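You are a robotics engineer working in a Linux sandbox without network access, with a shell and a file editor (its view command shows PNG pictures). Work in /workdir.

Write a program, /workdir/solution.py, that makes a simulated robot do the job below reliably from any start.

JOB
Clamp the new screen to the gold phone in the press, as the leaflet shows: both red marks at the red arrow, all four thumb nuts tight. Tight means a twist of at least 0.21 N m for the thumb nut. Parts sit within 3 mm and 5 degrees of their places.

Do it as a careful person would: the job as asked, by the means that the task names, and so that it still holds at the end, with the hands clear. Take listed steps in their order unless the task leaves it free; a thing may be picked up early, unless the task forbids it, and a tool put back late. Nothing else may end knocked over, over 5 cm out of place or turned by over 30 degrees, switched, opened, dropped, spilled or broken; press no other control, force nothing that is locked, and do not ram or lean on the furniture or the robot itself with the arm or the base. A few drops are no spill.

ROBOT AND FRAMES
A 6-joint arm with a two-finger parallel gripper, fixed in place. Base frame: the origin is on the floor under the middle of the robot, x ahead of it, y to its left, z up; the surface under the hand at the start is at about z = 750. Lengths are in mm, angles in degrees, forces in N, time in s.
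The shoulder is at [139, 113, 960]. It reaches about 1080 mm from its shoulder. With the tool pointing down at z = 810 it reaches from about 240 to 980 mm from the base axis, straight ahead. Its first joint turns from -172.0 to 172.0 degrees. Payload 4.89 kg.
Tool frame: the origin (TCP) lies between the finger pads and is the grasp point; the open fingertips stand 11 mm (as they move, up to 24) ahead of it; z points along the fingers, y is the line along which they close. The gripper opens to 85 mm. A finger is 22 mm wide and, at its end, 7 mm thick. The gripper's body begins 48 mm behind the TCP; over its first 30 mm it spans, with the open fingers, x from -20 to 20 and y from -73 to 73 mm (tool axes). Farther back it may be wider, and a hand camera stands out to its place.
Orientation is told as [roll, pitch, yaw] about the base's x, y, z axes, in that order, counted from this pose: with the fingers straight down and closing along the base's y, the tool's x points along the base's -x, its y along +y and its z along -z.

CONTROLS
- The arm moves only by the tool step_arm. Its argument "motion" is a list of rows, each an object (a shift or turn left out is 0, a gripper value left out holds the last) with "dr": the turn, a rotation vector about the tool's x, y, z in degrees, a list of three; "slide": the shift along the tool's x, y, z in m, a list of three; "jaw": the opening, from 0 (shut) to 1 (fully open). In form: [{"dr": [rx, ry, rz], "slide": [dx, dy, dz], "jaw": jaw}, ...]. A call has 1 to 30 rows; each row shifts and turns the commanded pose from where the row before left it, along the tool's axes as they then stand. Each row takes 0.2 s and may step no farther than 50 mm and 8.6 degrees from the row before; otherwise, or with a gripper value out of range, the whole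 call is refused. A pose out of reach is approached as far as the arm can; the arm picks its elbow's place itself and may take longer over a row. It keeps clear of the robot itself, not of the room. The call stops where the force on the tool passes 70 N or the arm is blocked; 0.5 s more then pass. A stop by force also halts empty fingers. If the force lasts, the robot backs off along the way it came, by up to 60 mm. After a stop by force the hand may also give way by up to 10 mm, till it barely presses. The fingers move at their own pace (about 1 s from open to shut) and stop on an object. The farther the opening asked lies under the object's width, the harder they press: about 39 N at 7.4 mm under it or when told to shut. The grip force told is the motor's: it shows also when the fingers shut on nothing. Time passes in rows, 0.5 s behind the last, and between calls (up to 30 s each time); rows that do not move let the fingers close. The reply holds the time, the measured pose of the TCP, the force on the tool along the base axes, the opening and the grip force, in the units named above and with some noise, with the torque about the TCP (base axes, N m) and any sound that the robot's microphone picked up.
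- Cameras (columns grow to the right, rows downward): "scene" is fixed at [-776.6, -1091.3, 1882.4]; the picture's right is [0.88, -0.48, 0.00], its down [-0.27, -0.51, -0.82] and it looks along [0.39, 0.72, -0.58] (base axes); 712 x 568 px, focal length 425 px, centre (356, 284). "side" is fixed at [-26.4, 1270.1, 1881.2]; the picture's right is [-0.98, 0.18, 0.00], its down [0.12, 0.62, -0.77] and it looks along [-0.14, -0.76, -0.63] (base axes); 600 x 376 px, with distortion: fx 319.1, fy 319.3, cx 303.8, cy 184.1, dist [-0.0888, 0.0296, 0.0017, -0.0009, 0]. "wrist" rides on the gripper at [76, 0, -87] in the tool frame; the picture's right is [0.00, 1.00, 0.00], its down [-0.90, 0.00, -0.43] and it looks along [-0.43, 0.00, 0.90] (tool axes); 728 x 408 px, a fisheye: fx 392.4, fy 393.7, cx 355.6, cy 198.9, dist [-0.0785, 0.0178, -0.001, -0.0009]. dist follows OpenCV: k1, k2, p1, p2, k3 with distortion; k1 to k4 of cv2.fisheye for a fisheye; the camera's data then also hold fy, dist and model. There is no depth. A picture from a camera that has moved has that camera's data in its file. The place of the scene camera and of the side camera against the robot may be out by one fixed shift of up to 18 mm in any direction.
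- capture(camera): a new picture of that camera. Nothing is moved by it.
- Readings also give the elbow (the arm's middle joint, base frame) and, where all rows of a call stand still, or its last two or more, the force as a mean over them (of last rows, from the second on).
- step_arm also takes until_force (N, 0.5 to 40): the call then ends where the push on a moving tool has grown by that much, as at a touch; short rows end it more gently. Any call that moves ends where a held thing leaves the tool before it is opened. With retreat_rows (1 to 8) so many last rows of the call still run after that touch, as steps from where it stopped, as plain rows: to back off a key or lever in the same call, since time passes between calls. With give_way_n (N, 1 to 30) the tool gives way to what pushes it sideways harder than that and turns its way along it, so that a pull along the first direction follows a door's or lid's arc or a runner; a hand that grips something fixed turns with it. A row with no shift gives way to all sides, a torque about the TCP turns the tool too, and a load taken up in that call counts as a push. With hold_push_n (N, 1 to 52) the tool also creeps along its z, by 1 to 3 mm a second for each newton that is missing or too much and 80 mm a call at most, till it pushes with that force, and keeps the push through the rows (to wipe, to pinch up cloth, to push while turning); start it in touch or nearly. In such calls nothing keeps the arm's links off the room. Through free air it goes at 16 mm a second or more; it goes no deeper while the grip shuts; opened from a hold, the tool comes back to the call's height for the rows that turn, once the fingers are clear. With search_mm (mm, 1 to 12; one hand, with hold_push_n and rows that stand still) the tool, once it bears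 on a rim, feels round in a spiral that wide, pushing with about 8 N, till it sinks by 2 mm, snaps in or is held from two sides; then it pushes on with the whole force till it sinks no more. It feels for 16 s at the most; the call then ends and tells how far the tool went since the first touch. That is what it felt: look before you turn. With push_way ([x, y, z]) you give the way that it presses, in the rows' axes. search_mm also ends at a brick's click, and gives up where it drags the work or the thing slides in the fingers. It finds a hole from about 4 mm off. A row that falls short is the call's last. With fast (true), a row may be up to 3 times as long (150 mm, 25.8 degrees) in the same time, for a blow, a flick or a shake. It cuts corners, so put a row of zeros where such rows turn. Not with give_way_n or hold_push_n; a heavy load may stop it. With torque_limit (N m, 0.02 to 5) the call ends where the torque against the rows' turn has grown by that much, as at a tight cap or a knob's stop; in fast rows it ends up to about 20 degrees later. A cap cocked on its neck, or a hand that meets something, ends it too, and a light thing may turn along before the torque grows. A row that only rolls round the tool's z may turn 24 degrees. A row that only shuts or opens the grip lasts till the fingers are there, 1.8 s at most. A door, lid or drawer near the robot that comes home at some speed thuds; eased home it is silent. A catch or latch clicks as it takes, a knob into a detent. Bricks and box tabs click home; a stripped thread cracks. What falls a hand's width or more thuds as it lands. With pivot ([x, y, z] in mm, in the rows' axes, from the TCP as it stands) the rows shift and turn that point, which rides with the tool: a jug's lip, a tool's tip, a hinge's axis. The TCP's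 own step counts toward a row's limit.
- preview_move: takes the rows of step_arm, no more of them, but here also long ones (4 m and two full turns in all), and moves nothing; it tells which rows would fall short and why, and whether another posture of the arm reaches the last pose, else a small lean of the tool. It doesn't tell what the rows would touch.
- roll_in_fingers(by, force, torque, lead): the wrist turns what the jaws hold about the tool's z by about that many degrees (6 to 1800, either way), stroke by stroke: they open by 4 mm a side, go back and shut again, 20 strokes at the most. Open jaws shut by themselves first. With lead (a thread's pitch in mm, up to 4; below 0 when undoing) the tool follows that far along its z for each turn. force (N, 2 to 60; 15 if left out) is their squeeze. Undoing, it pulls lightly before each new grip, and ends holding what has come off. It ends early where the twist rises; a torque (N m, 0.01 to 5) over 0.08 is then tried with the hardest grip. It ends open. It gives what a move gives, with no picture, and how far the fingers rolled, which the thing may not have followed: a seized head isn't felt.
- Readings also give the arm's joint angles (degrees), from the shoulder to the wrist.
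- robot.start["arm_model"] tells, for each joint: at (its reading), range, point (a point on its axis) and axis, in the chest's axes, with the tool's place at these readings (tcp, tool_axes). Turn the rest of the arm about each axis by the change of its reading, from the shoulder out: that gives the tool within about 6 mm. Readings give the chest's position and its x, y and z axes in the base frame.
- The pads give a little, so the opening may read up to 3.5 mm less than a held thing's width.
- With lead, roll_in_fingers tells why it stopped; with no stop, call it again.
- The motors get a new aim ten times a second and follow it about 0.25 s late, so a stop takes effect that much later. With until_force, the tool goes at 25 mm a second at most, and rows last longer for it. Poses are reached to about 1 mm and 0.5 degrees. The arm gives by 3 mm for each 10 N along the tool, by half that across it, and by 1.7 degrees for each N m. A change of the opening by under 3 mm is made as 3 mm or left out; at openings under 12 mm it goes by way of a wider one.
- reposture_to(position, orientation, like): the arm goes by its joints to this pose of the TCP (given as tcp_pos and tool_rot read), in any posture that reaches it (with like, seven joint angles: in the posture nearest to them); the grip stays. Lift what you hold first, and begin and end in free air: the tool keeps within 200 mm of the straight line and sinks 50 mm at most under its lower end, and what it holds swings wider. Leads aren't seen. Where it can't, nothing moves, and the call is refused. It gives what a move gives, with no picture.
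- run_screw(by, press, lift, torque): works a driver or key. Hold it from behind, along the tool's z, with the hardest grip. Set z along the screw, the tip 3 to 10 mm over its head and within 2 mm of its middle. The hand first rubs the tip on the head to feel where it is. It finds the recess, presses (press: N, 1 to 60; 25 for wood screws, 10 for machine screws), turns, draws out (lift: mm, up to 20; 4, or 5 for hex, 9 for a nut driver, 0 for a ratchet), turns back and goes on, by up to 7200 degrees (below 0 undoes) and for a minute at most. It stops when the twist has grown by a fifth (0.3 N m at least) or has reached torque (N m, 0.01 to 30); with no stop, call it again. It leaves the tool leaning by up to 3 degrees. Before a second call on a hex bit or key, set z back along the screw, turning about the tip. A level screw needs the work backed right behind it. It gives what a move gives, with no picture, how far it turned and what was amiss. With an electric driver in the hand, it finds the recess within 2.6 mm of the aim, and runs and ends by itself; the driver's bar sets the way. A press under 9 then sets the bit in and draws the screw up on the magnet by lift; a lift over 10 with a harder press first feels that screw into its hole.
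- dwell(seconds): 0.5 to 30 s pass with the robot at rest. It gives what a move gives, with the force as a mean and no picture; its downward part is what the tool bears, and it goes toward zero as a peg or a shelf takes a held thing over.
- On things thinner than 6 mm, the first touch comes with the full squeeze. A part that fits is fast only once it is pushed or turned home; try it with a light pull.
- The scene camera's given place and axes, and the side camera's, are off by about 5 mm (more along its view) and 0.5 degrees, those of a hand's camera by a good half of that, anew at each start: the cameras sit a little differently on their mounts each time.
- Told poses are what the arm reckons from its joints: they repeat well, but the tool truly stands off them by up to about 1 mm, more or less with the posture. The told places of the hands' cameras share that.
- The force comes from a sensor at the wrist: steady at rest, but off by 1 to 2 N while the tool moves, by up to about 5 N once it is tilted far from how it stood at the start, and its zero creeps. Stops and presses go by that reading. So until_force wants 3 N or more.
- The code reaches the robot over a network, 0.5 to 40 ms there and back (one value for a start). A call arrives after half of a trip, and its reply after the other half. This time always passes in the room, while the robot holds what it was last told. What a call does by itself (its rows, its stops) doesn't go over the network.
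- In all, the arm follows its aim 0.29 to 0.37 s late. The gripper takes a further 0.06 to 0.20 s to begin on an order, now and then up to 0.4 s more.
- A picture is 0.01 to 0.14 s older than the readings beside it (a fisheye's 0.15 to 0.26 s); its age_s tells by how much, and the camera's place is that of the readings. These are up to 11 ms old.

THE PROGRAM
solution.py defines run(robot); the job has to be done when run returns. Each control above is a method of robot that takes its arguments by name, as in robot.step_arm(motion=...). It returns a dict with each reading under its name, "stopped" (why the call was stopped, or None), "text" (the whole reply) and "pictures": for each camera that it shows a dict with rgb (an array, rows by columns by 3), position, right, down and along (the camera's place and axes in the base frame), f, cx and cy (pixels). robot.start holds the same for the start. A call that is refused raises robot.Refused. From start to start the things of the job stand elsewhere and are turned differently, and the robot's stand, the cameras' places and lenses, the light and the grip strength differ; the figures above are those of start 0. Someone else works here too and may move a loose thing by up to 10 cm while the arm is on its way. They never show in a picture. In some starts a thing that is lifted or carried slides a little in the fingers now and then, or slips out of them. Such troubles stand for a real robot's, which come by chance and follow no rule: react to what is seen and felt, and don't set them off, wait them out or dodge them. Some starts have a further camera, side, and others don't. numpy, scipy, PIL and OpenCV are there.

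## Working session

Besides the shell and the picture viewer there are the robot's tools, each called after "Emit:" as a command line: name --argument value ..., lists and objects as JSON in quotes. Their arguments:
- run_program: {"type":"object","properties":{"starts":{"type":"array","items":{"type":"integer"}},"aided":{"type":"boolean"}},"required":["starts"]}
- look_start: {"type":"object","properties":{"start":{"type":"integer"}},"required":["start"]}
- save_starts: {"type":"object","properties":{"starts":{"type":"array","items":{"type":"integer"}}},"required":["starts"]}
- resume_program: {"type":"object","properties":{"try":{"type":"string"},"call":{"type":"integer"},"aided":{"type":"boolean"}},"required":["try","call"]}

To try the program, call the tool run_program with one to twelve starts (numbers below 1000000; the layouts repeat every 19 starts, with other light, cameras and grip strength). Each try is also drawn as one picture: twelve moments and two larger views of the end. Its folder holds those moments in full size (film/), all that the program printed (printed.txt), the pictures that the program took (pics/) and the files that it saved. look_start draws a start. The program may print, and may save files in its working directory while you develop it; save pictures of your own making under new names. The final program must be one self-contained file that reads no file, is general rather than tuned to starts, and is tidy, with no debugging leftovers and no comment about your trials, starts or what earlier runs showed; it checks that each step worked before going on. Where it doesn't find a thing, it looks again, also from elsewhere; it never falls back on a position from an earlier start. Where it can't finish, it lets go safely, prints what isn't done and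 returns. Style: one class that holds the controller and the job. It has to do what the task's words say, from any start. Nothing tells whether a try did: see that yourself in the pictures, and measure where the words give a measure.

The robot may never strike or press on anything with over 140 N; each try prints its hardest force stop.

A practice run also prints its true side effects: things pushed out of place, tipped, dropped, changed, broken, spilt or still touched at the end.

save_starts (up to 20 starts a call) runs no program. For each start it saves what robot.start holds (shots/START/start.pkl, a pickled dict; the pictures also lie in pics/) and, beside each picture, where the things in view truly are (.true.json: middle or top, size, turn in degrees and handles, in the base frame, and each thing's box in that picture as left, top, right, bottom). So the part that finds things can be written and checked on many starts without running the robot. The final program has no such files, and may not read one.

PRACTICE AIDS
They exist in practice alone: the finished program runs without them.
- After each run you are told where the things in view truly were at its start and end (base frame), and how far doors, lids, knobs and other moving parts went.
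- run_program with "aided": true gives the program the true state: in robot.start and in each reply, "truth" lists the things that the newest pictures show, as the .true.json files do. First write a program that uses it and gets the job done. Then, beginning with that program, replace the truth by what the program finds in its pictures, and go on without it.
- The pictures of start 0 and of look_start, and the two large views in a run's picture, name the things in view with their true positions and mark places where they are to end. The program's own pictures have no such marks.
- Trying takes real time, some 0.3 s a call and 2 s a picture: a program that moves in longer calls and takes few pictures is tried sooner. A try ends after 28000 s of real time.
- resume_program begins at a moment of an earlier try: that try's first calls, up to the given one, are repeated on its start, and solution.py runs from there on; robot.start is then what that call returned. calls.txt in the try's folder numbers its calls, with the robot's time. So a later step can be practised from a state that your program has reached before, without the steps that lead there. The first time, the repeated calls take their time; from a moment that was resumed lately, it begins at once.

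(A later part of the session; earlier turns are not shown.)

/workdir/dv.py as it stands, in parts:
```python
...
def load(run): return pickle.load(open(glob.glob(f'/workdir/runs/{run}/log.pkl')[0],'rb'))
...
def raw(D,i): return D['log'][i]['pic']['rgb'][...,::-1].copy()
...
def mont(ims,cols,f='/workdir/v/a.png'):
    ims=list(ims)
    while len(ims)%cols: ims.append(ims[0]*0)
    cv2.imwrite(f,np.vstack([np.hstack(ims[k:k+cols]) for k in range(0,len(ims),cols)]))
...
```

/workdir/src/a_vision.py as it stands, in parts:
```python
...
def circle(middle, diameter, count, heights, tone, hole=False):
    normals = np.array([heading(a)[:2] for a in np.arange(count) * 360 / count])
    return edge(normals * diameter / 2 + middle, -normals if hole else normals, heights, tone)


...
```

```bash
cd /workdir && cat src/b_job.py
```

```text
def track(part, expected, view):
    """The pose of a part that lies level and within a few mm of where it is expected, or None."""
    pose, score = climb(part, expected, [view], 3, (0, 1, 5) if part.period else (0, 1))
    fit = refine(part, pose, [view], (3, 3, 0.4, 0.2, 0.2, 2 * bool(part.period)))
    return fit.pose if fit.support > 0.5 and fit.seen > 0.3 and score > 0.35 * fit.seen else None


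def locate(part, guess, views, level, radius):
    """The pose of a resting part within a radius of a guess, from close views; None if it isn't there."""
    found = [climb(part, guess, views[-1:], 3, (0, 1, 5) if part.period else (0, 1))]
    for rest in part.rests if radius else ():
        found += detect(part, views[-1], level + rest, guess[:3, 3], radius + part.spot[0])
    found.sort(key=lambda item: -item[1] if part.period else length(item[0][:2, 3] - guess[:2, 3]))
    for pose in [pose for pose, score in found if score > 0.4][:4]:
        if part.period:
            pose, score = climb(part, pose, views, 3, (0, 1, 2, 5))
            fit = refine(part, pose, views, (4, 4, 4, 2, 2, 3))
        else:
            stereo = len(views) > 1
            pose, score = climb(part, pose, views, 3, (0, 1, 2, 3, 4) if stereo else (0, 1, 3, 4))
            fit = refine(part, pose, views, (4, 4, 4 * stereo, 15, 15, 0))
        if score > (0.5 if part.period else 0.7) and fit.support > 0.6:
            return fit.pose
    return None


def calibrate(views, level):
    """The camera's mounting error and the pose of the press, from views of it from many sides."""
    seen = []
    for view in views:
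        for pose, score in detect(PRESS, view, level)[:1]:
            fit = refine(PRESS, pose, [view], (8, 8, 8, 1.5, 1.5, 3))
            if score > 0.4 and fit.support > 0.6:
                seen.append((view, fit.pose))
    if len(seen) < 4:
        return None

    def residuals(x):
        mount, press = frame(x[:3], x[3:6]), flat(x[6:9], x[9])
        errors = [between(press, view.told @ mount @ between(view.pose, pose)) for view, pose in seen]
        return np.concatenate([x[:3] / 4, x[3:6] / 0.6,
                               *[np.r_[e[:3, 3] / 0.5, turn_of(e) / (0.5, 0.5, 0.2)] for e in errors]])

    last = seen[-1][1]
    x = least_squares(residuals, np.r_[np.zeros(6), last[:3, 3], bearing(last[:, 0])], loss='soft_l1').x
    fit = refine(PRESS, flat(x[6:9], x[9]), [view for view, _ in seen], (3, 3, 3, 0, 0, 1), frame(x[:3], x[3:6]))
    return fit if fit.support > 0.6 else None


def tall_things(views, level):
    return np.zeros((0, 3))


def clutter(view, pose, yaw, part):
    """How far the bench is from plain where the fingers would come down beside a ring."""
    span = np.linspace(part.width / 2 + 4, part.opening / 2 + 11, 8)
    prints = [(x, side * y, 3) for x in np.linspace(-14, 14, 12) for y in span for side in (-1, 1)]
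    around = [(part.width / 2 + 6) * heading(angle) for angle in range(0, 360, 10)]
    ground = flat(pose[:3, 3], yaw)
    under, plain = (sample(view.log, project(view, transform(ground, points))[None])[0] for points in (prints, around))
    if np.isnan(plain).all():
        return 0.0
    return float(np.nan_to_num(np.minimum(abs(under - np.nanmedian(plain, 0)).max(-1), 0.6), nan=0.1).mean())


def box(part, margin):
    x, y, z = part.size
    return list(product((-x / 2 - margin, x / 2 + margin), (-y / 2 - margin, y / 2 + margin), (0, z)))


# ----------------------------------------------------------------------------------------- the arm

BENCH = 750.0  # roughly; the true level is measured on the press
CRUISE = 108.0  # height of the TCP over the bench at which hand and load clear the studs
TIGHT = 0.26  # N m, with a margin over the 0.21 that is asked for
DOWN = frame(turn=(0, 180, 0))
CAMERA = np.array([76.36, 0.0, -85.79])
WRIST_BACK, WRIST_ASIDE, WRIST_LINK, ARM_LENGTH, ROLL_LIMIT = 242.0, 134.0, 100.0, 810.0, 173.0
HAND = np.array(  # spheres that fill the hand: x, y, z in the tool frame, and the radius
    [(0, side * y, z, radius) for side in (-1, 1)
     for y, z, radius in ((24, 10, 12), (28, -10, 15), (36, -30, 20), (48, -58, 24), (45, -80, 24), (22, -65, 24))]
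    + [(0, 0, z, 45) for z in range(-100, -270, -30)] + [(76, 0, -92, 28), (50, 0, -105, 28)], float)


def hand(place, yaw, pitch=0.0):
    """Tool pose with the fingers down; a pitch below 0 points them away from the camera's side."""
    return flat(place, yaw) @ frame(turn=(0, pitch, 0)) @ DOWN


def yaw_and_lean(tool):
    axis = np.cross(-UP, tool[:3, 2])
    lean = axis / (length(axis) + 1e-12) * tilt(tool)
    return bearing(-(frame(turn=-lean) @ tool)[:3, 0]), lean


def backed(tool, height):
    """The tool pose drawn back along the fingers till it is at least at this height."""
    return tool @ frame((0, 0, min(0.0, (height - tool[2, 3]) / tool[2, 2])))


def centred(grip, part):
    """A part's pose in the tool frame once the fingers have squared it up between them."""
    y = np.array([0, np.sign(grip[1, 1]) if part.period else 1, 0])
    z = grip[:3, 2] * (1, 0, 1)
    pose = frame(grip[:3, 3] * (1, 0, 1))
    pose[:3, :3] = np.column_stack([np.cross(y, z) / length(z), y, z / length(z)])
    return pose


def rolls(angle, step=24.0):
    count = int(np.ceil(abs(angle) / step))
    return [{'dr': [0, 0, angle / count]}] * count


class ScreenPress:
    """Drives the arm by the wrist camera and builds up the press as the leaflet shows."""

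    def __init__(self, robot):
        self.robot = robot
        self.bias = np.zeros(3)  # of the TCP's readings against those of the camera
        self.note(robot.start)
        self.aim = self.tool  # the commanded pose, from which the robot counts its rows
        self.shoulder = np.add(robot.start['chest position'], robot.start['arm_model']['point'][0])
        self.mount, self.level = np.eye(4), BENCH
        self.obstacles = cKDTree(np.zeros((1, 3)))
        self.views = []
        self.press = self.spare = None
        self.marker = (PRESS, np.eye(4))  # what the press is followed by, and its pose in the press
        self.phone_place = np.eye(4)
        self.studs = np.c_[STUDS, np.full(4, STUD_HEIGHT)]  # their tops, in the press
        self.nut_heights = np.full(4, NUT.seat)
        self.part = self.grip = None  # what the fingers hold, and its pose in the tool frame

    # --------------------------------------------------------------------------------- controller

    def note(self, reply):
        self.reply, self.gap = reply, reply['finger_gap']
        turn = Rotation.from_euler('xyz', reply['tool_rot'], degrees=True).as_rotvec(degrees=True)
        self.tool = frame(reply['tcp_pos'] - self.bias, turn) @ DOWN

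    def swing(self, tool):
        """The first joint's angle for a tool pose, and how far the arm has to stretch for it."""
        wrist = tool[:3, 3] - WRIST_BACK * tool[:3, 2] - self.shoulder
        angle = bearing(wrist) - np.degrees(np.arcsin(min(1.0, WRIST_ASIDE / length(wrist[:2]))))
        link = np.cross(tool[:3, 2], heading(angle + 90))
        return angle, length(wrist - WRIST_ASIDE * heading(angle + 90) - WRIST_LINK * link / length(link))

    def roll(self, tool):
        """The last joint's angle for a tool pose."""
        return wrap(self.swing(tool)[0] - yaw_and_lean(tool)[0])

    def upright(self, place, roll=0.0):
        """Tool pose straight down with the last joint at this angle."""
        return hand(place, self.swing(hand(place, 0))[0] - roll)

    def path(self, start, goal, step):
        """Poses along a straight line, turning the way round that the last joint allows."""
        (yaw, lean), (_, goal_lean) = yaw_and_lean(start), yaw_and_lean(goal)
        roll = np.clip(self.roll(goal), -ROLL_LIMIT, ROLL_LIMIT)
        turn = self.swing(goal)[0] - self.swing(start)[0] - roll + self.roll(start)
        shift = goal[:3, 3] - start[:3, 3]
        count = int(max(length(shift) / step, (abs(turn) + length(goal_lean - lean)) / 8)) + 1
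        share = np.linspace(0, 1, count + 1)[:, None]
        return (frame(start[:3, 3] + share * shift, lean + share * (goal_lean - lean))
                @ frame(turn=(yaw + share * turn) * UP) @ DOWN)

    def step(self, rows, **stops):
        """Run rows and keep track of the commanded pose; False if the tool was stopped or fell short."""
        self.note(self.robot.step_arm(motion=rows, **stops))
        for row in rows:
            self.aim = self.aim @ frame(np.multiply(row.get('slide', (0, 0, 0)), 1000), row.get('dr', (0, 0, 0)))
        error = between(self.aim, self.tool)
        arrived = not self.reply['stopped'] and length(error[:3, 3]) < 4 and length(turn_of(error)) < 3
        self.aim = self.aim @ frame(error[:3, 3] / 2, turn_of(error) / 2) if arrived else self.tool
        return arrived

    def move(self, goal, step=40, **stops):
        """Go straight to a tool pose; False if the tool didn't get there."""
        poses = self.path(self.aim, goal, step)
        rows = [{'dr': turn_of(row).tolist(), 'slide': (row[:3, 3] / 1000).tolist()}
                for row in between(poses[:-1], poses[1:])]
        return all(self.step(rows[first:first + 30], **stops) for first in range(0, len(rows), 30))

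    def feel(self, goal, step=5):
        """Go gently toward a tool pose; False if something was touched on the way."""
        return self.move(goal, step, until_force=4)

    def clearance(self, tools):
        """The least distance between the hand, at any of these poses, and the tall things."""
        return float((self.obstacles.query(transform(tools, HAND[:, :3]))[0] - HAND[:, 3]).min())

    def travel(self, goal):
        """Go to a tool pose by the lowest way that is clear of the tall things."""
        def room(route):
            return min(20.0, self.clearance(self.path(route[0], route[1], 20)))

        heights = self.level + CRUISE + np.arange(0, 200, 45)
        for pose in max(([backed(self.aim, height), backed(goal, height), goal] for height in heights), key=room):
            step = between(self.aim, pose)
            if (length(step[:3, 3]) > 1.5 or length(turn_of(step)) > 1) and not self.move(pose):
                return False
        return True

    def rise(self, height=CRUISE):
        self.travel(backed(self.aim, self.level + height))

    def jaw(self, opening):
        self.note(self.robot.step_arm(motion=[{'jaw': opening / 85}]))

    def look(self):
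        self.note(self.robot.dwell(seconds=0.5))
        view = make_view(self.robot.capture(camera='wrist')['pictures']['wrist'], self.mount)
        self.bias = self.bias + 0.2 * (transform(self.tool, [CAMERA])[0] - view.told[:3, 3])
        hide_fingers(view, self.tool, self.gap)
        return view

    def look_from(self, place, yaw, pitch):
        self.travel(hand(place, yaw, pitch) @ frame(-CAMERA))
        return self.look()

    def look_over(self, angle, radius, pitch):
        """A view from high over the bench, at a bearing and distance from the arm's axis."""
        place = self.shoulder + radius * heading(angle)
        return self.look_from((*place[:2], self.level + 375), angle, pitch)

    # ------------------------------------------------------------------------------ finding things

    def bearing_of(self, pose):
        return bearing(pose[:3, 3] - self.shoulder)

    def find_press(self):
        """Search the bench for the press, beginning where the scene camera suggests the work is."""
        scene = make_view(self.robot.start['pictures']['scene'], np.eye(4))
        hints = detect(PLATE, scene, self.level, self.shoulder, 950)
        first = self.bearing_of(hints[0][0] if hints else self.tool)
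        for (radius, pitch), offset in product(((400, 0), (560, -12), (380, 15)), (0, 35, -35, 70, -70, 105, -105)):
            if abs(first + offset) < 130:
                for pose, score in detect(PRESS, self.look_over(first + offset, radius, pitch), self.level)[:1]:
                    if score > 0.5:
                        return pose
        raise RuntimeError('the press was not found')

    def survey(self):
        """Picture the work place, set the camera right on the press and map what stands tall."""
        for _ in range(3):
            self.rise(295)
            self.jaw(0)
            press = self.find_press()
            ahead = self.bearing_of(press)
            near = [self.look_over(ahead + offset, 370, 6) for offset in (-35, 0, 35)]
            far = [self.look_over(ahead + offset, 560, -12) for offset in range(32, -33, -8)]
            self.jaw(85)
            around = []
            for yaw, pitch in ((0, 0), (-85, 0), (-40, 25), (40, -15), (85, 0)):
                sight = hand((0, 0, 0), ahead + yaw, pitch - 25.5)[:3, 2]
                around.append(self.look_from(press[:3, 3] + 15 * UP - 225 * sight, ahead + yaw, pitch))
            fit = calibrate(near + far[::4] + around, self.level)
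            if fit:
                self.mount, self.press, self.level = fit.mount, fit.pose, fit.pose[2, 3]
                self.views = [variant(view, pose=view.told @ self.mount) for view in near + far]
                self.obstacles = cKDTree(np.vstack([tall_things(self.views[3:], self.level), np.zeros(3)]))
                return
        raise RuntimeError('the press could not be measured')

    def in_press(self, pose):
        return (abs(between(self.press, pose)[:2, 3]) < np.array(BASE.size[:2]) / 2).all()

    def sightings(self, part):
        """Where the views at hand suggest that the part lies, each with its view, the likeliest first."""
        found = [(score, pose, view) for view in self.views for rest in part.rests
                 for pose, score in detect(part, view, self.level + rest)
                 if score > (0.5 if part.period else 0.7) and (part.period or not self.in_press(pose))]
        kept = []
        for _, pose, view in sorted(found, key=lambda item: -item[0]):
            if all(length(pose[:2, 3] - other[:2, 3]) > part.size[1] for other, _ in kept):
                kept.append((pose, view))
        return kept

    def search(self, part):
        """Yield places to try for a part, taking new pictures from ever more places as they run out."""
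        yield from self.sightings(part)
        ahead = self.bearing_of(self.press)
        for stations in (product(((370, 6), (560, -12)), (-30, 0, 30)),
                         product(((380, 20), (480, 0), (660, -12)), (-50, -15, 15, 50))):
            self.rise(295)
            self.jaw(0)
            self.views = [self.look_over(ahead + offset, *station) for station, offset in stations]
            yield from self.sightings(part)

    def forget(self, part, pose):
        for view in self.views:
            hide(view, pose, box(part, 0))

    def follow_press(self, view):
        """Bring the pose of the press up to date; False if the view doesn't show it."""
        marker, place = self.marker
        expected = self.press @ place
        pose = track(marker, expected, view)
        if pose is None:
            pose = locate(variant(marker, rests=(place[2, 3],)), expected, [view], self.level, 150)
        if pose is not None:
            turn = wrap(bearing(pose[:, 0]) - bearing(expected[:, 0]), marker.period)
            press = flat(pose[:3, 3], bearing(expected[:, 0]) + turn) @ np.linalg.inv(place)
            self.press = flat((*press[:2, 3], self.level), bearing(press[:, 0]))
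        return pose is not None

    def place_of(self, part):
        """Where a flat part belongs."""
        return self.press @ (self.phone_place if part is SCREEN else np.eye(4)) @ frame((0, 0, part.seat))

    def stud_top(self, stud):
        return transform(self.press, self.studs)[stud]

    def over_stud(self, stud):
        """Tool pose that has the camera nearly over a stud and the rest of the plate in view."""
        top = self.stud_top(stud)
        roll = self.roll(hand(top, bearing(self.press[:3, 3] - top)))
        return self.upright((*top[:2], self.level + CRUISE + 6), np.clip(roll, -150, 150)) @ frame((-55, 0, 0))

    # --------------------------------------------------------------------------- handling one part

    def flat_grasp(self, part, pose):
        """Tool pose across the middle of a flat part that also lets the wrist set it down."""
        def strain(tool):
            laying = abs(self.roll(self.place_of(part) @ between(pose, tool))) if part.period == 360 else 0
            return max(abs(self.roll(tool)), laying) + 360 * (laying > ROLL_LIMIT - 2)

        place = (*pose[:2, 3], max(pose[2, 3] + part.tips, self.level + 0.5) + fingertip(part.width))
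        return min((hand(place, bearing(pose[:, 0]) + turn) for turn in (0, 180)), key=strain)

    def ring_grasp(self, part, pose, view):
        """Tool pose on a ring that is in reach, clear of its neighbours and as square as can be."""
        options = []
        for spin, pitch in product(range(0, 360, 10), (0, -15, -25, -35, 15, 25, 35)):
            tool = pose @ hand((0, 0, part.tips), spin, pitch)
            lowest = tool[2, 3] - 11 * abs(tool[2, 0]) - self.level
            tool = moved(tool, max(0.0, 2 - lowest) * UP) @ frame((0, 0, -fingertip(part.width)))
            if abs(tool[2, 1]) < 0.1 and tilt(tool) < 38 and abs(self.roll(tool)) < ROLL_LIMIT - 15:
                line = tool @ frame([(0, 0, -back) for back in range(0, 140, 20)])
                if max(self.swing(end)[1] for end in line[::6]) < ARM_LENGTH:
                    options.append((
                        2 * max(0.0, 25 - self.clearance(line)) + 100 * clutter(view, pose, yaw_and_lean(tool)[0], part)
                        + (12 + abs(pitch) / 5) * bool(pitch)
                        + abs(self.roll(tool)) / 40 + length(turn_of(between(self.aim, tool))) / 60, tool))
        return min(options, key=lambda option: option[0])[1] if options else None

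    def approach(self, part, pose, view):
        """Bring the open fingers over a part till a look from there agrees; its pose and the grasp."""
        self.jaw(part.opening)
        views = []
        for _ in range(7):
            grasp = self.flat_grasp(part, pose) if part.period else self.ring_grasp(part, pose, view)
            if grasp is None:
                break
            above = grasp @ frame((0, 0, -85 if part.period else -70))
            off = between(above, self.tool)
            if len(views) > (not part.period) and length(off[:2, 3]) < 8 and length(turn_of(off)) < 11:
                return pose, grasp
            if not part.period and not views:
                above = max((above @ frame((0, side, -35)) for side in (-65, 65)), key=self.clearance)
            self.travel(above)
            view = self.look()
            views = [] if part.period else views[:1]
            found = locate(part, pose, views + [view], self.level, 0) if views else None
            if found is None:
                views, found = [], locate(part, pose, [view], self.level, 150)
            if found is None or (not part.period and self.in_press(found)):
                break
            pose = found if not part.period and tilt(found) > 12 else flat(found[:3, 3], bearing(found[:, 0]))
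            views.append(view)
        return None, None

    def holding(self):
        return -4 - 4 * self.part.soft < self.gap - self.part.width < 2.5

    def check_grip(self, view):
        """Measure how the part sits in the fingers and blank it out of the view; False if it is gone."""
        part, known = self.part, self.tool @ self.grip
        shape = variant(part, outline=part.outline * np.r_[1, self.gap / part.width if part.soft else 1, np.ones(7)])
        pose, _ = climb(shape, known, [view], 3, (0, 2, 4) if part.period else (0,))
        fit = refine(shape, pose, [view], (4, 0.5, 3, 0.3, 4, 0.5) if part.period else (3, 0.3, 0.5, 0, 1, 0))
        before, after = contrast(shape, np.array([known, fit.pose]), [view], 1.0)
        if fit.support > 0.85 or (fit.support > 0.4 and after > before + 0.08):
            self.grip = between(self.tool, fit.pose)
        hide(view, self.tool @ self.grip, box(part, 1))
        return self.holding() and max(before, after) > 0.1

    def pick(self, part, guess, view):
        """Take up the part that lies at or near the guess; False if that fails."""
        pose, grasp = self.approach(part, guess, view)
        self.forget(part, guess)
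        if pose is None:
            return False
        self.move(grasp @ frame((0, 0, -55)))
        if not self.feel(grasp):
            if between(self.tool, grasp)[2, 3] > 4:
                self.rise()
                return False
            self.move(self.aim @ frame((0, 0, fingertip(part.opening) - fingertip(part.width) - 1.5)))
        self.jaw(part.squeeze)
        self.part, self.grip = part, centred(between(self.tool, pose), part)
        if part is PLATE and not self.in_press(pose):
            self.spare = pose[:3, 3]
        if self.holding():
            self.move(self.aim @ frame((0, 0, -12)), 6)
            self.rise()
            if self.check_grip(self.look()):
                self.forget(part, pose)
                return True
        self.let_go()
        return False

    def let_go(self):
        self.jaw(self.part.width + 11)
        self.part = self.grip = None
        self.rise(CRUISE + 12)

    def tool_for(self, place):
        """The tool pose that brings the held part to a place, by its easiest turn."""
        turns = np.arange(0, 360, self.part.period or 360)
        return min((place @ flat((0, 0, 0), turn) @ np.linalg.inv(self.grip) for turn in turns),
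                   key=lambda tool: abs(self.roll(tool)))

    def set_down(self, place):
        """Lower the held part into its place in the press; how far it stays above it, or None if it is lost."""
        part = self.part
        above = moved(place, (part.hover + self.level - place[2, 3]) * UP)
        self.travel(self.tool_for(above))
        for _ in range(3):
            if not self.check_grip(self.look()):
                return None
            if length(self.tool_for(above)[:2, 3] - self.tool[:2, 3]) < 1.5:
                break
            self.move(self.tool_for(above))
        self.feel(self.tool_for(moved(place, -5 * UP)), 3)
        on_rim = (self.tool @ self.grip)[2, 3] > max(place[2, 3] + 1.2, self.level + STUD_HEIGHT - 7)
        if part.hover > STUD_HEIGHT and on_rim and self.holding():
            self.step([{'slide': [0, 0, 0]}] * 3, hold_push_n=5, search_mm=4)
            self.aim = self.tool
        return (self.tool @ self.grip)[2, 3] - place[2, 3] if self.holding() else None

    def put_aside(self):
        """Stand the held ring upright where the plate lay, to take it anew; where it is and a view."""
        place = flat((*self.spare[:2], self.level), bearing(self.spare - self.shoulder))
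        self.travel(self.tool_for(moved(place, 25 * UP)))
        self.feel(self.tool_for(moved(place, -3 * UP)))
        self.let_go()
        return place, self.look()

    # ------------------------------------------------------------------------------------- the job

    def lay(self, part):
        """Carry the held flat part to the press and lay it in; returns a view of the outcome."""
        for _ in range(3):
            over = backed(self.tool_for(self.place_of(part)), self.level + CRUISE + 10)
            aside = 65 + 0.8 * part.size[1]
            self.travel(min((over @ frame((0, side, 0)) for side in (-aside, aside)),
                            key=lambda tool: abs(length(tool[:2, 3] - self.shoulder[:2]) - 450)))
            view = self.look()
            if not self.check_grip(view):
                break
            if self.follow_press(view):
                height = self.set_down(self.place_of(part))
                if height is None or height < 5:
                    break
        self.let_go()
        view = self.look()
        if part is not PLATE:
            self.marker = (BASE, np.eye(4))
            self.follow_press(view)
        return view

    def fit_flat(self, part):
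        """Put a flat part into the press; returns its pose there."""
        sightings, retry = self.search(part), None
        for _ in range(8):
            sighting, retry = retry or next(sightings, None), None
            if sighting is None:
                break
            if self.pick(part, *sighting):
                view = self.lay(part)
                place = self.place_of(part)
                pose = track(part, place, view)
                if pose is not None:
                    error = between(place, pose)
                    if length(error[:2, 3]) < 2.2 and abs(bearing(error[:, 0])) < 2.5:
                        return flat(between(self.press, pose)[:3, 3], bearing(between(self.press, pose)[:, 0]))
                retry = place, view
        raise RuntimeError(f'the {part.name} is not in its place')

    def find_stud(self, stud, view):
        """Bring the place of a stud up to date from a view over it; False if the press isn't seen."""
        if not self.follow_press(view):
            return False
        top = track(STUD, frame(self.stud_top(stud)), view)
        if top is not None and length(top[:2, 3] - self.stud_top(stud)[:2]) < 2.5:
            self.studs[stud, :2] = between(self.press, top)[:2, 3]
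        return True

    def thread(self, part, stud):
        """Carry the held ring to a stud and set it on; True if it is seen there afterwards."""
        for _ in range(3):
            self.travel(self.over_stud(stud))
            view = self.look()
            if not self.check_grip(view):
                break
            if self.find_stud(stud, view):
                place = flat((*self.stud_top(stud)[:2], self.level + part.seat), yaw_and_lean(self.aim)[0])
                height = self.set_down(place)
                if height is None or height < (1.2 if part is NUT else 8):
                    break
        self.let_go()
        return self.ring_on(part, stud, part.seat)

    def ring_on(self, part, stud, height):
        self.travel(self.over_stud(stud))
        view = self.look()
        self.follow_press(view)
        place = frame((*self.stud_top(stud)[:2], self.level + height))
        pose = track(part, place, view)
        return pose is not None and length(pose[:2, 3] - place[:2, 3]) < 2.5

    def fit_ring(self, part, stud):
        sightings, retry = self.search(part), None
        for _ in range(12):
            sighting, retry = retry or next(sightings, None), None
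            if sighting is None:
                break
            if self.pick(part, *sighting):
                if tilt(self.grip) > 6 or abs(self.grip[0, 3]) > 4:
                    retry = self.put_aside()
                elif self.thread(part, stud):
                    return
        raise RuntimeError(f'{part.name} {stud + 1} is not on its stud')

    def nut_grasp(self, stud):
        height = self.level + self.nut_heights[stud] + NUT.tips - 1 + fingertip(NUT.width)
        return self.upright((*self.stud_top(stud)[:2], height), -90)

    def run_down(self, stud, strokes):
        """Spin a nut down by half turns."""
        self.jaw(38)
        self.travel(backed(self.nut_grasp(stud), self.level + CRUISE))
        self.feel(self.nut_grasp(stud))
        for _ in range(strokes):
            self.jaw(NUT.squeeze)
            free = self.step(rolls(180), torque_limit=0.1)
            self.log('stroke')
            self.nut_heights[stud] -= PITCH * (self.roll(self.tool) + 90) / 360
            self.jaw(38)
            if not free:
                break
            self.step(rolls(-180))
            self.move(self.nut_grasp(stud))
        self.rise()

    def log(self, tag):
        pass

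    def run(self):
        try:
            self.survey()
            phone = self.fit_flat(PHONE)
            self.phone_place = moved(phone, -phone[2, 3] * UP)
            self.fit_flat(SCREEN)
            self.fit_flat(PAD)
            self.marker = (PLATE, self.fit_flat(PLATE))
            for stud in range(4):
                self.fit_ring(BUFFER, stud)
            for stud in range(4):
                self.fit_ring(NUT, stud)
                self.run_down(stud, 11)
                self.ring_on(NUT, stud, self.nut_heights[stud])
        except (RuntimeError, self.robot.Refused) as trouble:
            print(f'Not done: {trouble}.')


def run(robot):
    ScreenPress(robot).run()
```

```bash
cd /workdir && cat t8.py && cat src/c_dev.py && cat dv.py && cat mk.sh tr.sh && ls runs
```

```text
from dv import *
def tall_things(views, level):
    """Points on whatever stands over the bench, by matching each view with its two neighbours."""
    def mean(image):
        return cv2.blur(image, (7, 7))
    def grey(view, pixels):
        return np.nan_to_num(sample(view.log, pixels).mean(-1))
    cloud = []
    for left, view, right in zip(views, views[1:], views[2:]):
        rows, columns = view.log.shape[:2]
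        pixels = np.stack(np.meshgrid(np.arange(0, columns, 2.0), np.arange(0, rows, 2.0)), -1)
        lines, own = rays(view, pixels), grey(view, pixels)
        spread = np.sqrt(np.maximum(mean(own * own) - mean(own) ** 2, 1e-6))
        depths = 1 / np.linspace(1 / 1100, 1 / 190, 70)
        scores = []
        for depth in depths:
            others = [grey(other, project(other, view.pose[:3, 3] + depth * lines)) for other in (left, right)]
            scores.append(np.min([(mean(own * o) - mean(own) * mean(o)) / spread
                                  / np.sqrt(np.maximum(mean(o * o) - mean(o) ** 2, 1e-6)) for o in others], 0))
        scores = np.array(scores)
        best = scores.argmax(0)
        rival = np.where(abs(np.arange(len(depths))[:, None, None] - best) > 3, scores, -1).max(0)
        points = view.pose[:3, 3] + depths[best][..., None] * lines
        sure = (scores.max(0) > 0.8) & (scores.max(0) > rival + 0.15) & (spread > 0.03) & (mean(np.float32(own == 0)) == 0)
        cloud.append(points[sure & (points[..., 2] > level + 35)])
    cloud = np.vstack(cloud)
    return cloud
if __name__=='__main__':
  ims=[]
  for run in sys.argv[1:]:
    D=load(run); L=D['log']
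    far=[i for i in range(20) if abs(tilt(L[i]['tool'])-12)<1][:9]
    t0=time.time(); C=tall_things([vw(D,i) for i in far],D['level']); print(run,far,len(C),time.time()-t0)
    im=np.full((650,500,3),255,np.uint8)
    P=lambda p:(int((p[0]-200)/2),int((400-p[1])/2))
    for p in C[np.argsort(C[:,2])]: cv2.circle(im,P(p),0,tuple(int(c) for c in cv2.applyColorMap(np.uint8([[np.clip((p[2]-770)/260*255,0,255)]]),cv2.COLORMAP_JET)[0,0]),-1)
    seen={}
    for i in far:
        for t in L[i]['truth']:
            if 'size' in t and 'foot_top_z' in t and t['foot_top_z'][1]>790: seen[t['name']]=t
    for t in seen.values():
        c=transform(flat(t['centre'],t['yaw']),[(a*t['size'][0]/2,b*t['size'][1]/2,0) for a,b in((1,1),(1,-1),(-1,-1),(-1,1))]); cv2.polylines(im,[np.array([P(p) for p in c])],True,(0,0,0))
    ims.append(im)
  mont(ims,3)


# ---- development only
import pickle, functools, traceback, time
np.set_printoptions(suppress=True, linewidth=220, precision=2)
TRUE_NAMES = {'stud': 'xx', 'press': 'press base', 'phone': 'gold phone', 'screen': 'new screen', 'foam pad': 'foam pad', 'pressure plate': 'pressure plate', 'buffer': 'buffer', 'thumb nut': 'thumb nut'}
LOG = []
import builtins
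TRACE = open('trace.txt', 'w')
def tprint(*a): builtins.print(*a, file=TRACE, flush=True)
CAP = [None]
_mv = make_view
def show(x):
    if isinstance(x, np.ndarray) and x.shape == (4, 4):
        if x[2, 2] < 0: return 'T<%.1f %.1f %.1f y%.1f t%.1f>' % (*x[:3, 3], yaw_and_lean(x)[0], tilt(x))
        return 'P<%.1f %.1f %.1f y%.1f t%.1f>' % (*x[:3, 3], bearing(x[:, 0]), tilt(x))
    if isinstance(x, SimpleNamespace): return getattr(x, 'name', None) or ('view%s' % getattr(x, 'n', '') if hasattr(x, 'rgb') else 'fit')
    if isinstance(x, (tuple, list)): return '(' + ' '.join(show(y) for y in x) + ')'
    if isinstance(x, float): return '%.2f' % x
    return str(x)
DEPTH = [0]; JOB = [None]
def truth(job, name, near=None):
    T = [t for t in ((CAP[0] if CAP[0] and CAP[0]['_t'] == job.reply['time_s'] else job.reply).get('truth') or []) if TRUE_NAMES[name] in t['name'] and 'centre' in t]
    if near is not None and T: T = [min(T, key=lambda t: length(np.subtract(t['centre'][:2], near[:2, 3])))]
    return ' '.join('TRUE[%s z%s y%s t%s]' % (t['centre'][:2], t.get('foot_top_z'), round(wrap(t.get('yaw', 0) + 90)), t.get('tilt')) for t in T)
def traced(name, f, method=True):
    @functools.wraps(f)
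    def g(*a, **k):
        job = JOB[0]
        if name in ('pick', 'lay', 'fit_flat', 'fit_ring', 'survey', 'tighten', 'set_down', 'run_down', 'regrip', 'thread', 'put_aside'):
            tprint('  ' * DEPTH[0] + '> ' + name, show(a[method:]), 't=%.0f' % job.reply['time_s'])
        DEPTH[0] += 1
        try: r = f(*a, **k)
        finally: DEPTH[0] -= 1
        extra = ''
        if name in ('locate', 'track'): extra = truth(job, a[0].name, a[1]) + ' #%d' % (len(LOG) - 1)
        if name == 'follow_press': extra = show(job.press) + truth(job, 'press')
        if name == 'check_grip': extra = 'gap %.1f grip %s %s at %s %s #%d' % (job.gap, job.grip[:3, 3], turn_of(DOWN @ job.grip @ flat((0, 0, 0), 0 if job.grip[1, 1] > 0 else 180)), show(job.tool @ job.grip), truth(job, job.part.name, job.tool), len(LOG) - 1)
        if name in ('feel', 'set_down'): extra = show(job.tool) + ' F%s' % job.reply['wrist_force'] + (truth(job, job.part.name, job.tool) if job.part else '')
        if name == 'move':
            if r or 'until_force' in k: return r
            extra = show(job.tool) + str(job.reply['stopped'])[:150]
        tprint('  ' * DEPTH[0] + name, show(a[method:]) if name not in ('check_grip', 'follow_press', 'approach', 'pick', 'ring_grasp', 'locate') else '', '->', show(r), extra) if name not in ('fit_flat', 'fit_ring', 'lay', 'run_down', 'survey', 'set_down') else None
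        return r
    return g
for n in ('move', 'feel', 'find_press', 'survey', 'follow_press', 'approach', 'check_grip', 'pick', 'set_down', 'lay', 'fit_flat', 'fit_ring', 'tighten', 'run_down', 'ring_grasp', 'sightings', 'find_stud', 'regrip', 'ring_on', 'twist', 'thread', 'put_aside'):
    if hasattr(ScreenPress, n): setattr(ScreenPress, n, traced(n, getattr(ScreenPress, n)))
locate = traced('locate', locate, False); track = traced('track', track, False)
def _log(self, tag): r = self.reply; tprint('  ' * DEPTH[0] + tag, show(self.tool), 'F', r['wrist_force'], 'T', r['ft_torque'][2], 'gap', self.gap, r['grasp_force'], (r['stopped'] or '')[:60], truth(self, 'thumb nut', self.tool))
ScreenPress.log = _log
_refine = refine
def refine(part, pose, views, spread, mount=None):
    f = _refine(part, pose, views, spread, mount)
    if JOB[0].press is not None or mount is not None: tprint('  ' * DEPTH[0] + '. refine %s sup %.2f seen %.2f sc %.2f' % (part.name, f.support, f.seen, contrast(part, f.pose[None], views, 1.5)[0]), show(f.pose))
    return f
_look = ScreenPress.look
def look(self):
    v = _look(self); v.n = len(LOG)
    LOG.append(dict(pic=CAP[0]['pictures']['wrist'], tool=self.tool, gap=self.gap, truth=CAP[0].get('truth'), part=self.part and self.part.name, grip=self.grip, press=self.press, t=self.reply['time_s']))
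    return v
ScreenPress.look = look
def dump(job):
    pickle.dump(dict(log=LOG, mount=job.mount, level=job.level, press=job.press, marker=job.marker[1], studs=job.studs, nut_heights=job.nut_heights, bias=job.bias, spare=job.spare, cloud=job.obstacles.data), open('log.pkl', 'wb'))
class Spy:
    def __init__(s, r): s._r = r
    def __getattr__(s, n): return getattr(s._r, n)
    def capture(s, **k):
        CAP[0] = r = s._r.capture(**k); r['_t'] = JOB[0].reply['time_s']; return r
def run(robot):
    job = JOB[0] = ScreenPress(Spy(robot)); t0 = time.time()
    try: job.run()
    except Exception: tprint(traceback.format_exc()); print(traceback.format_exc()[-300:])
    print('END t=%.0f real=%.0f cpu=%.0f' % (job.reply['time_s'], time.time() - t0, time.process_time())); dump(job)
import pickle,glob,sys,numpy as np,cv2,time
exec(open('/workdir/src/a_vision.py').read()+open('/workdir/src/b_job.py').read())
np.set_printoptions(suppress=True,linewidth=200,precision=2)
NAMES={'press':'press base','phone':'gold phone','screen':'new screen','foam pad':'foam pad','pressure plate':'pressure plate','buffer':'buffer','thumb nut':'thumb nut'}
def load(run): return pickle.load(open(glob.glob(f'/workdir/runs/{run}/log.pkl')[0],'rb'))
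def vw(D,i):
    l=D['log'][i]; v=make_view(l['pic'],D['mount']); hide_fingers(v,l['tool'],l['gap']); return v
def raw(D,i): return D['log'][i]['pic']['rgb'][...,::-1].copy()
def true(D,i,part): return [t for t in D['log'][i]['truth'] or [] if NAMES[part.name] in t['name'] and 'centre' in t]
def draw(im,v,part,pose,sc=1,col=(0,0,255)):
    P,_=silhouette(part,pose,v)
    for u in project(v,transform(pose,P)): cv2.circle(im,tuple(((u+.5)*sc-.5).round().astype(int)),1,col,-1)
def mont(ims,cols,f='/workdir/v/a.png'):
    ims=list(ims)
    while len(ims)%cols: ims.append(ims[0]*0)
    cv2.imwrite(f,np.vstack([np.hstack(ims[k:k+cols]) for k in range(0,len(ims),cols)]))
def sh(x): return 'P<%.1f %.1f %.1f y%.1f t%.1f>' % (*x[:3, 3], bearing(x[:, 0]), tilt(x))
if __name__=='__main__':
    D=load(sys.argv[1]); sc=float(sys.argv[3]); ims=[]
    for i in sys.argv[4:]:
        im=cv2.resize(raw(D,int(i)),None,fx=sc,fy=sc,interpolation=cv2.INTER_AREA if sc<1 else cv2.INTER_CUBIC); cv2.putText(im,i,(5,18),0,.6,(255,0,255),2); ims.append(im)
    mont(ims,int(sys.argv[2]))
#!/bin/sh
# mk.sh [dev [extra]]
cd /workdir; cat src/a_vision.py src/b_job.py > solution.py
[ "$1" = dev ] && cat src/c_dev.py >> solution.py
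[ -n "$2" ] && cat $2 >> solution.py
python -m py_compile solution.py && wc -l solution.py
#!/bin/bash
# tr.sh run from_regex n [grep-v regex]
sed -e 's/sightings (\([a-z ]*\)) -> /sightings /' -e 's/^ *//' -e 's/ t0\.0>/>/g' runs/$1/trace.txt | awk "/$2/{p=1} p" | grep -Ev "${4:-^\. refine|ring_grasp|^approach|^track \(press|^follow_press|^find_stud}" | head -$3 | cut -c1-${W:-175}
002_start0
003_start0
004_start0
005_start0
006_start0
007_start0
008_start0
009_start0
010_start0
011_start0
012_start0
012_start1
012_start2
012_start3
012_start4
012_start5
012_start6
012_start7
012_start8
012_start9
013_start0
014_start10
014_start11
014_start12
014_start13
014_start14
014_start15
014_start16
014_start17
014_start18
014_start9
015_start0
015_start11
015_start16
015_start5
016_start5
017_start1
017_start10
017_start18
017_start2
```

```bash
cd /workdir && python - <<'E'
import re
s=open('t8.py').read()
s=s.replace("""    cloud = np.vstack(cloud)
    return cloud
""","""    trees = [cKDTree(points) for points in cloud]
    cloud = np.vstack(cloud)
    witnesses = sum(tree.query_ball_point(cloud, 10, return_length=True) >= 3 for tree in trees)
    return np.unique((cloud[witnesses >= W] / 6).round(), axis=0) * 6
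W=int(os.environ.get('W',3))
""").replace("from dv import *","from dv import *\nimport os")
s=s.replace("cv2.circle(im,P(p),0,","cv2.circle(im,P(p),1,")
s=s.replace("mont(ims,3)","mont(ims,4)")
open('t8.py','w').write(s)
E
W=3 python t8.py 017_start18 017_start10 016_start5 017_start1
```

```text
017_start18 [4, 5, 6, 7, 8, 9, 10, 11, 12] 3319 16.11604118347168
017_start10 [4, 5, 6, 7, 8, 9, 10, 11, 12] 3929 15.322055101394653
016_start5 [4, 5, 6, 7, 8, 9, 10, 11, 12] 2207 14.78954005241394
017_start1 [4, 5, 6, 7, 8, 9, 10, 11, 12] 3204 15.117092847824097
```

View /workdir/v/a.png

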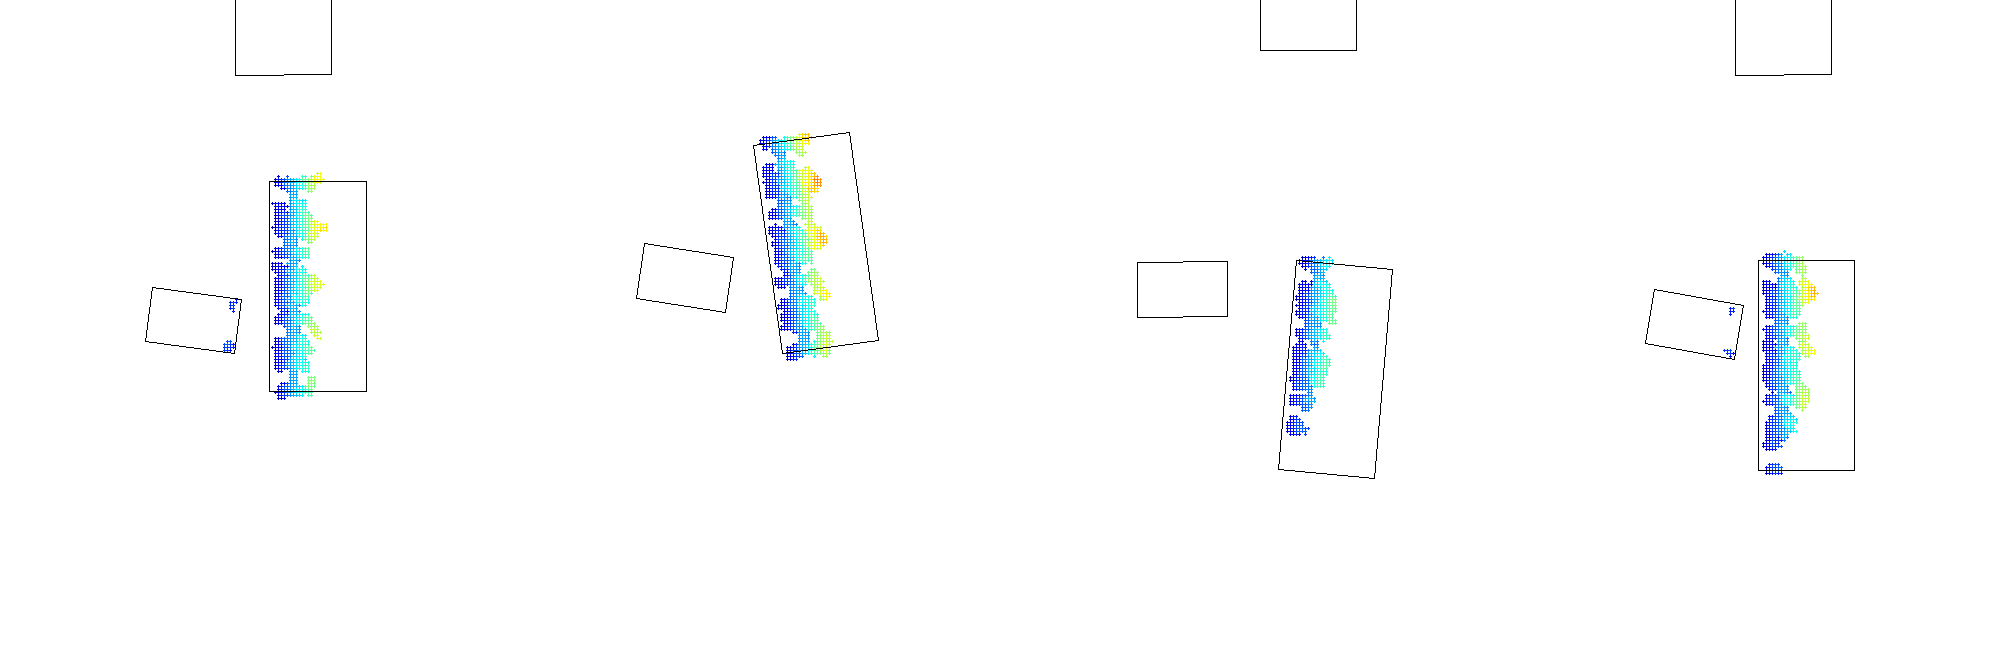

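```bash
cd /workdir && W=2 python t8.py 017_start18 017_start10 016_start5 017_start1
```

```text
017_start18 [4, 5, 6, 7, 8, 9, 10, 11, 12] 3805 17.278619050979614
017_start10 [4, 5, 6, 7, 8, 9, 10, 11, 12] 4779 14.53891372680664
016_start5 [4, 5, 6, 7, 8, 9, 10, 11, 12] 3279 12.707319259643555
017_start1 [4, 5, 6, 7, 8, 9, 10, 11, 12] 4057 14.183789253234863
```

View /workdir/v/a.png

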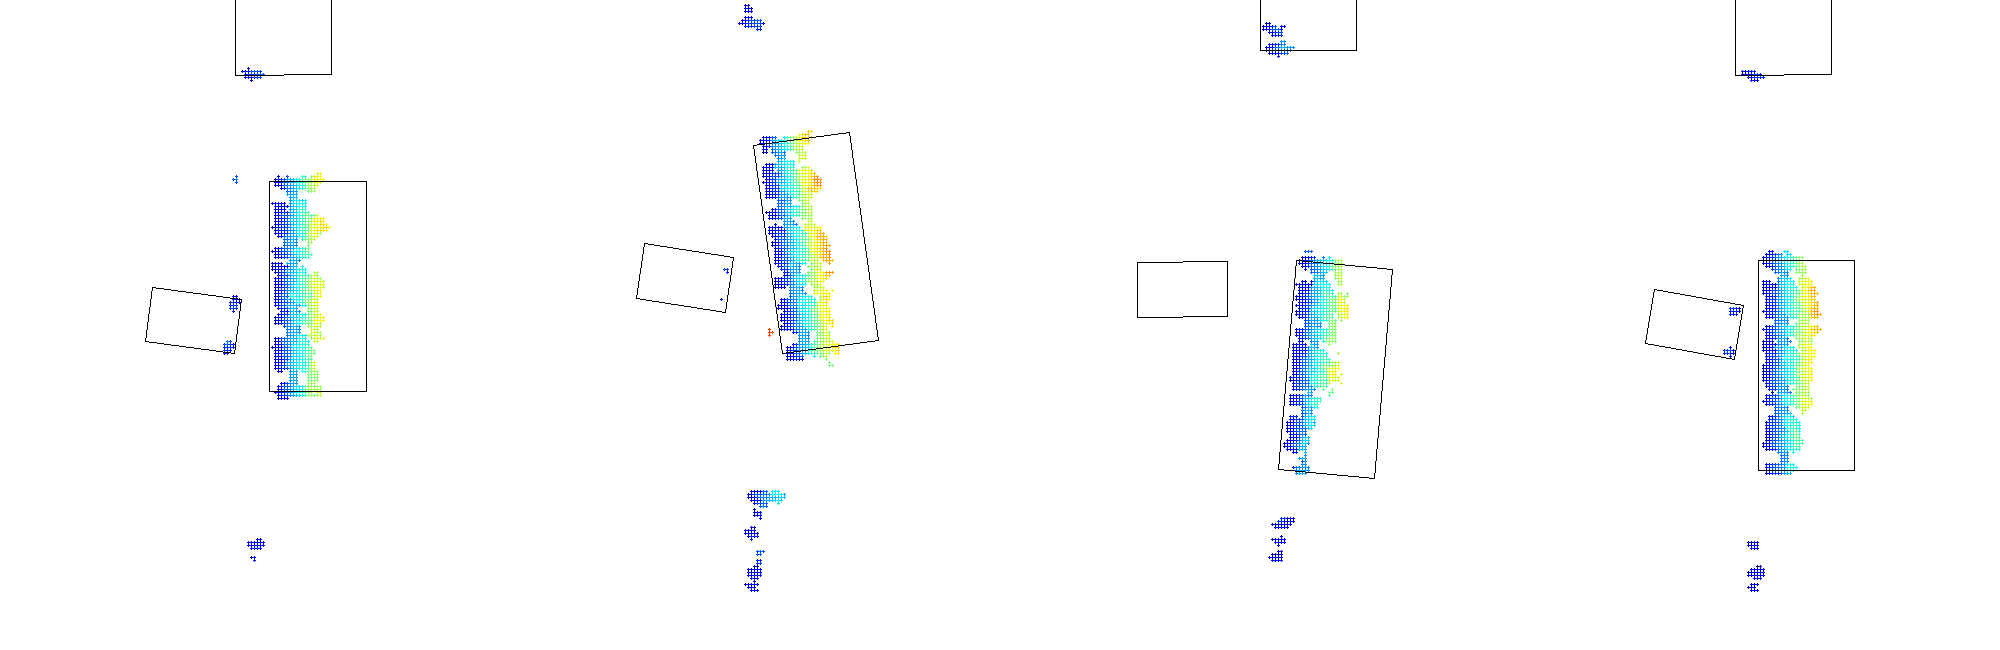

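```bash
cd /workdir && python - <<'E'
from dv import *
ims=[]
for r in ('017_start1','017_start18','017_start10','017_start2'):
    D=load(r); L=D['log']
    print(r,len(L))
    idx=[i for i,l in enumerate(L) if abs(l['gap']-32)<2 and l['part'] is None][:2]
    for i in [2]+idx:
        im=cv2.resize(raw(D,i),None,fx=.7,fy=.7,interpolation=cv2.INTER_AREA); cv2.putText(im,r+' '+str(i),(5,18),0,.6,(255,0,255),2); ims.append(im)
    while len(ims)%3: ims.append(ims[0]*0)
mont(ims,3)
E
```

```text
017_start1 110
017_start18 122
017_start10 199
017_start2 61
```

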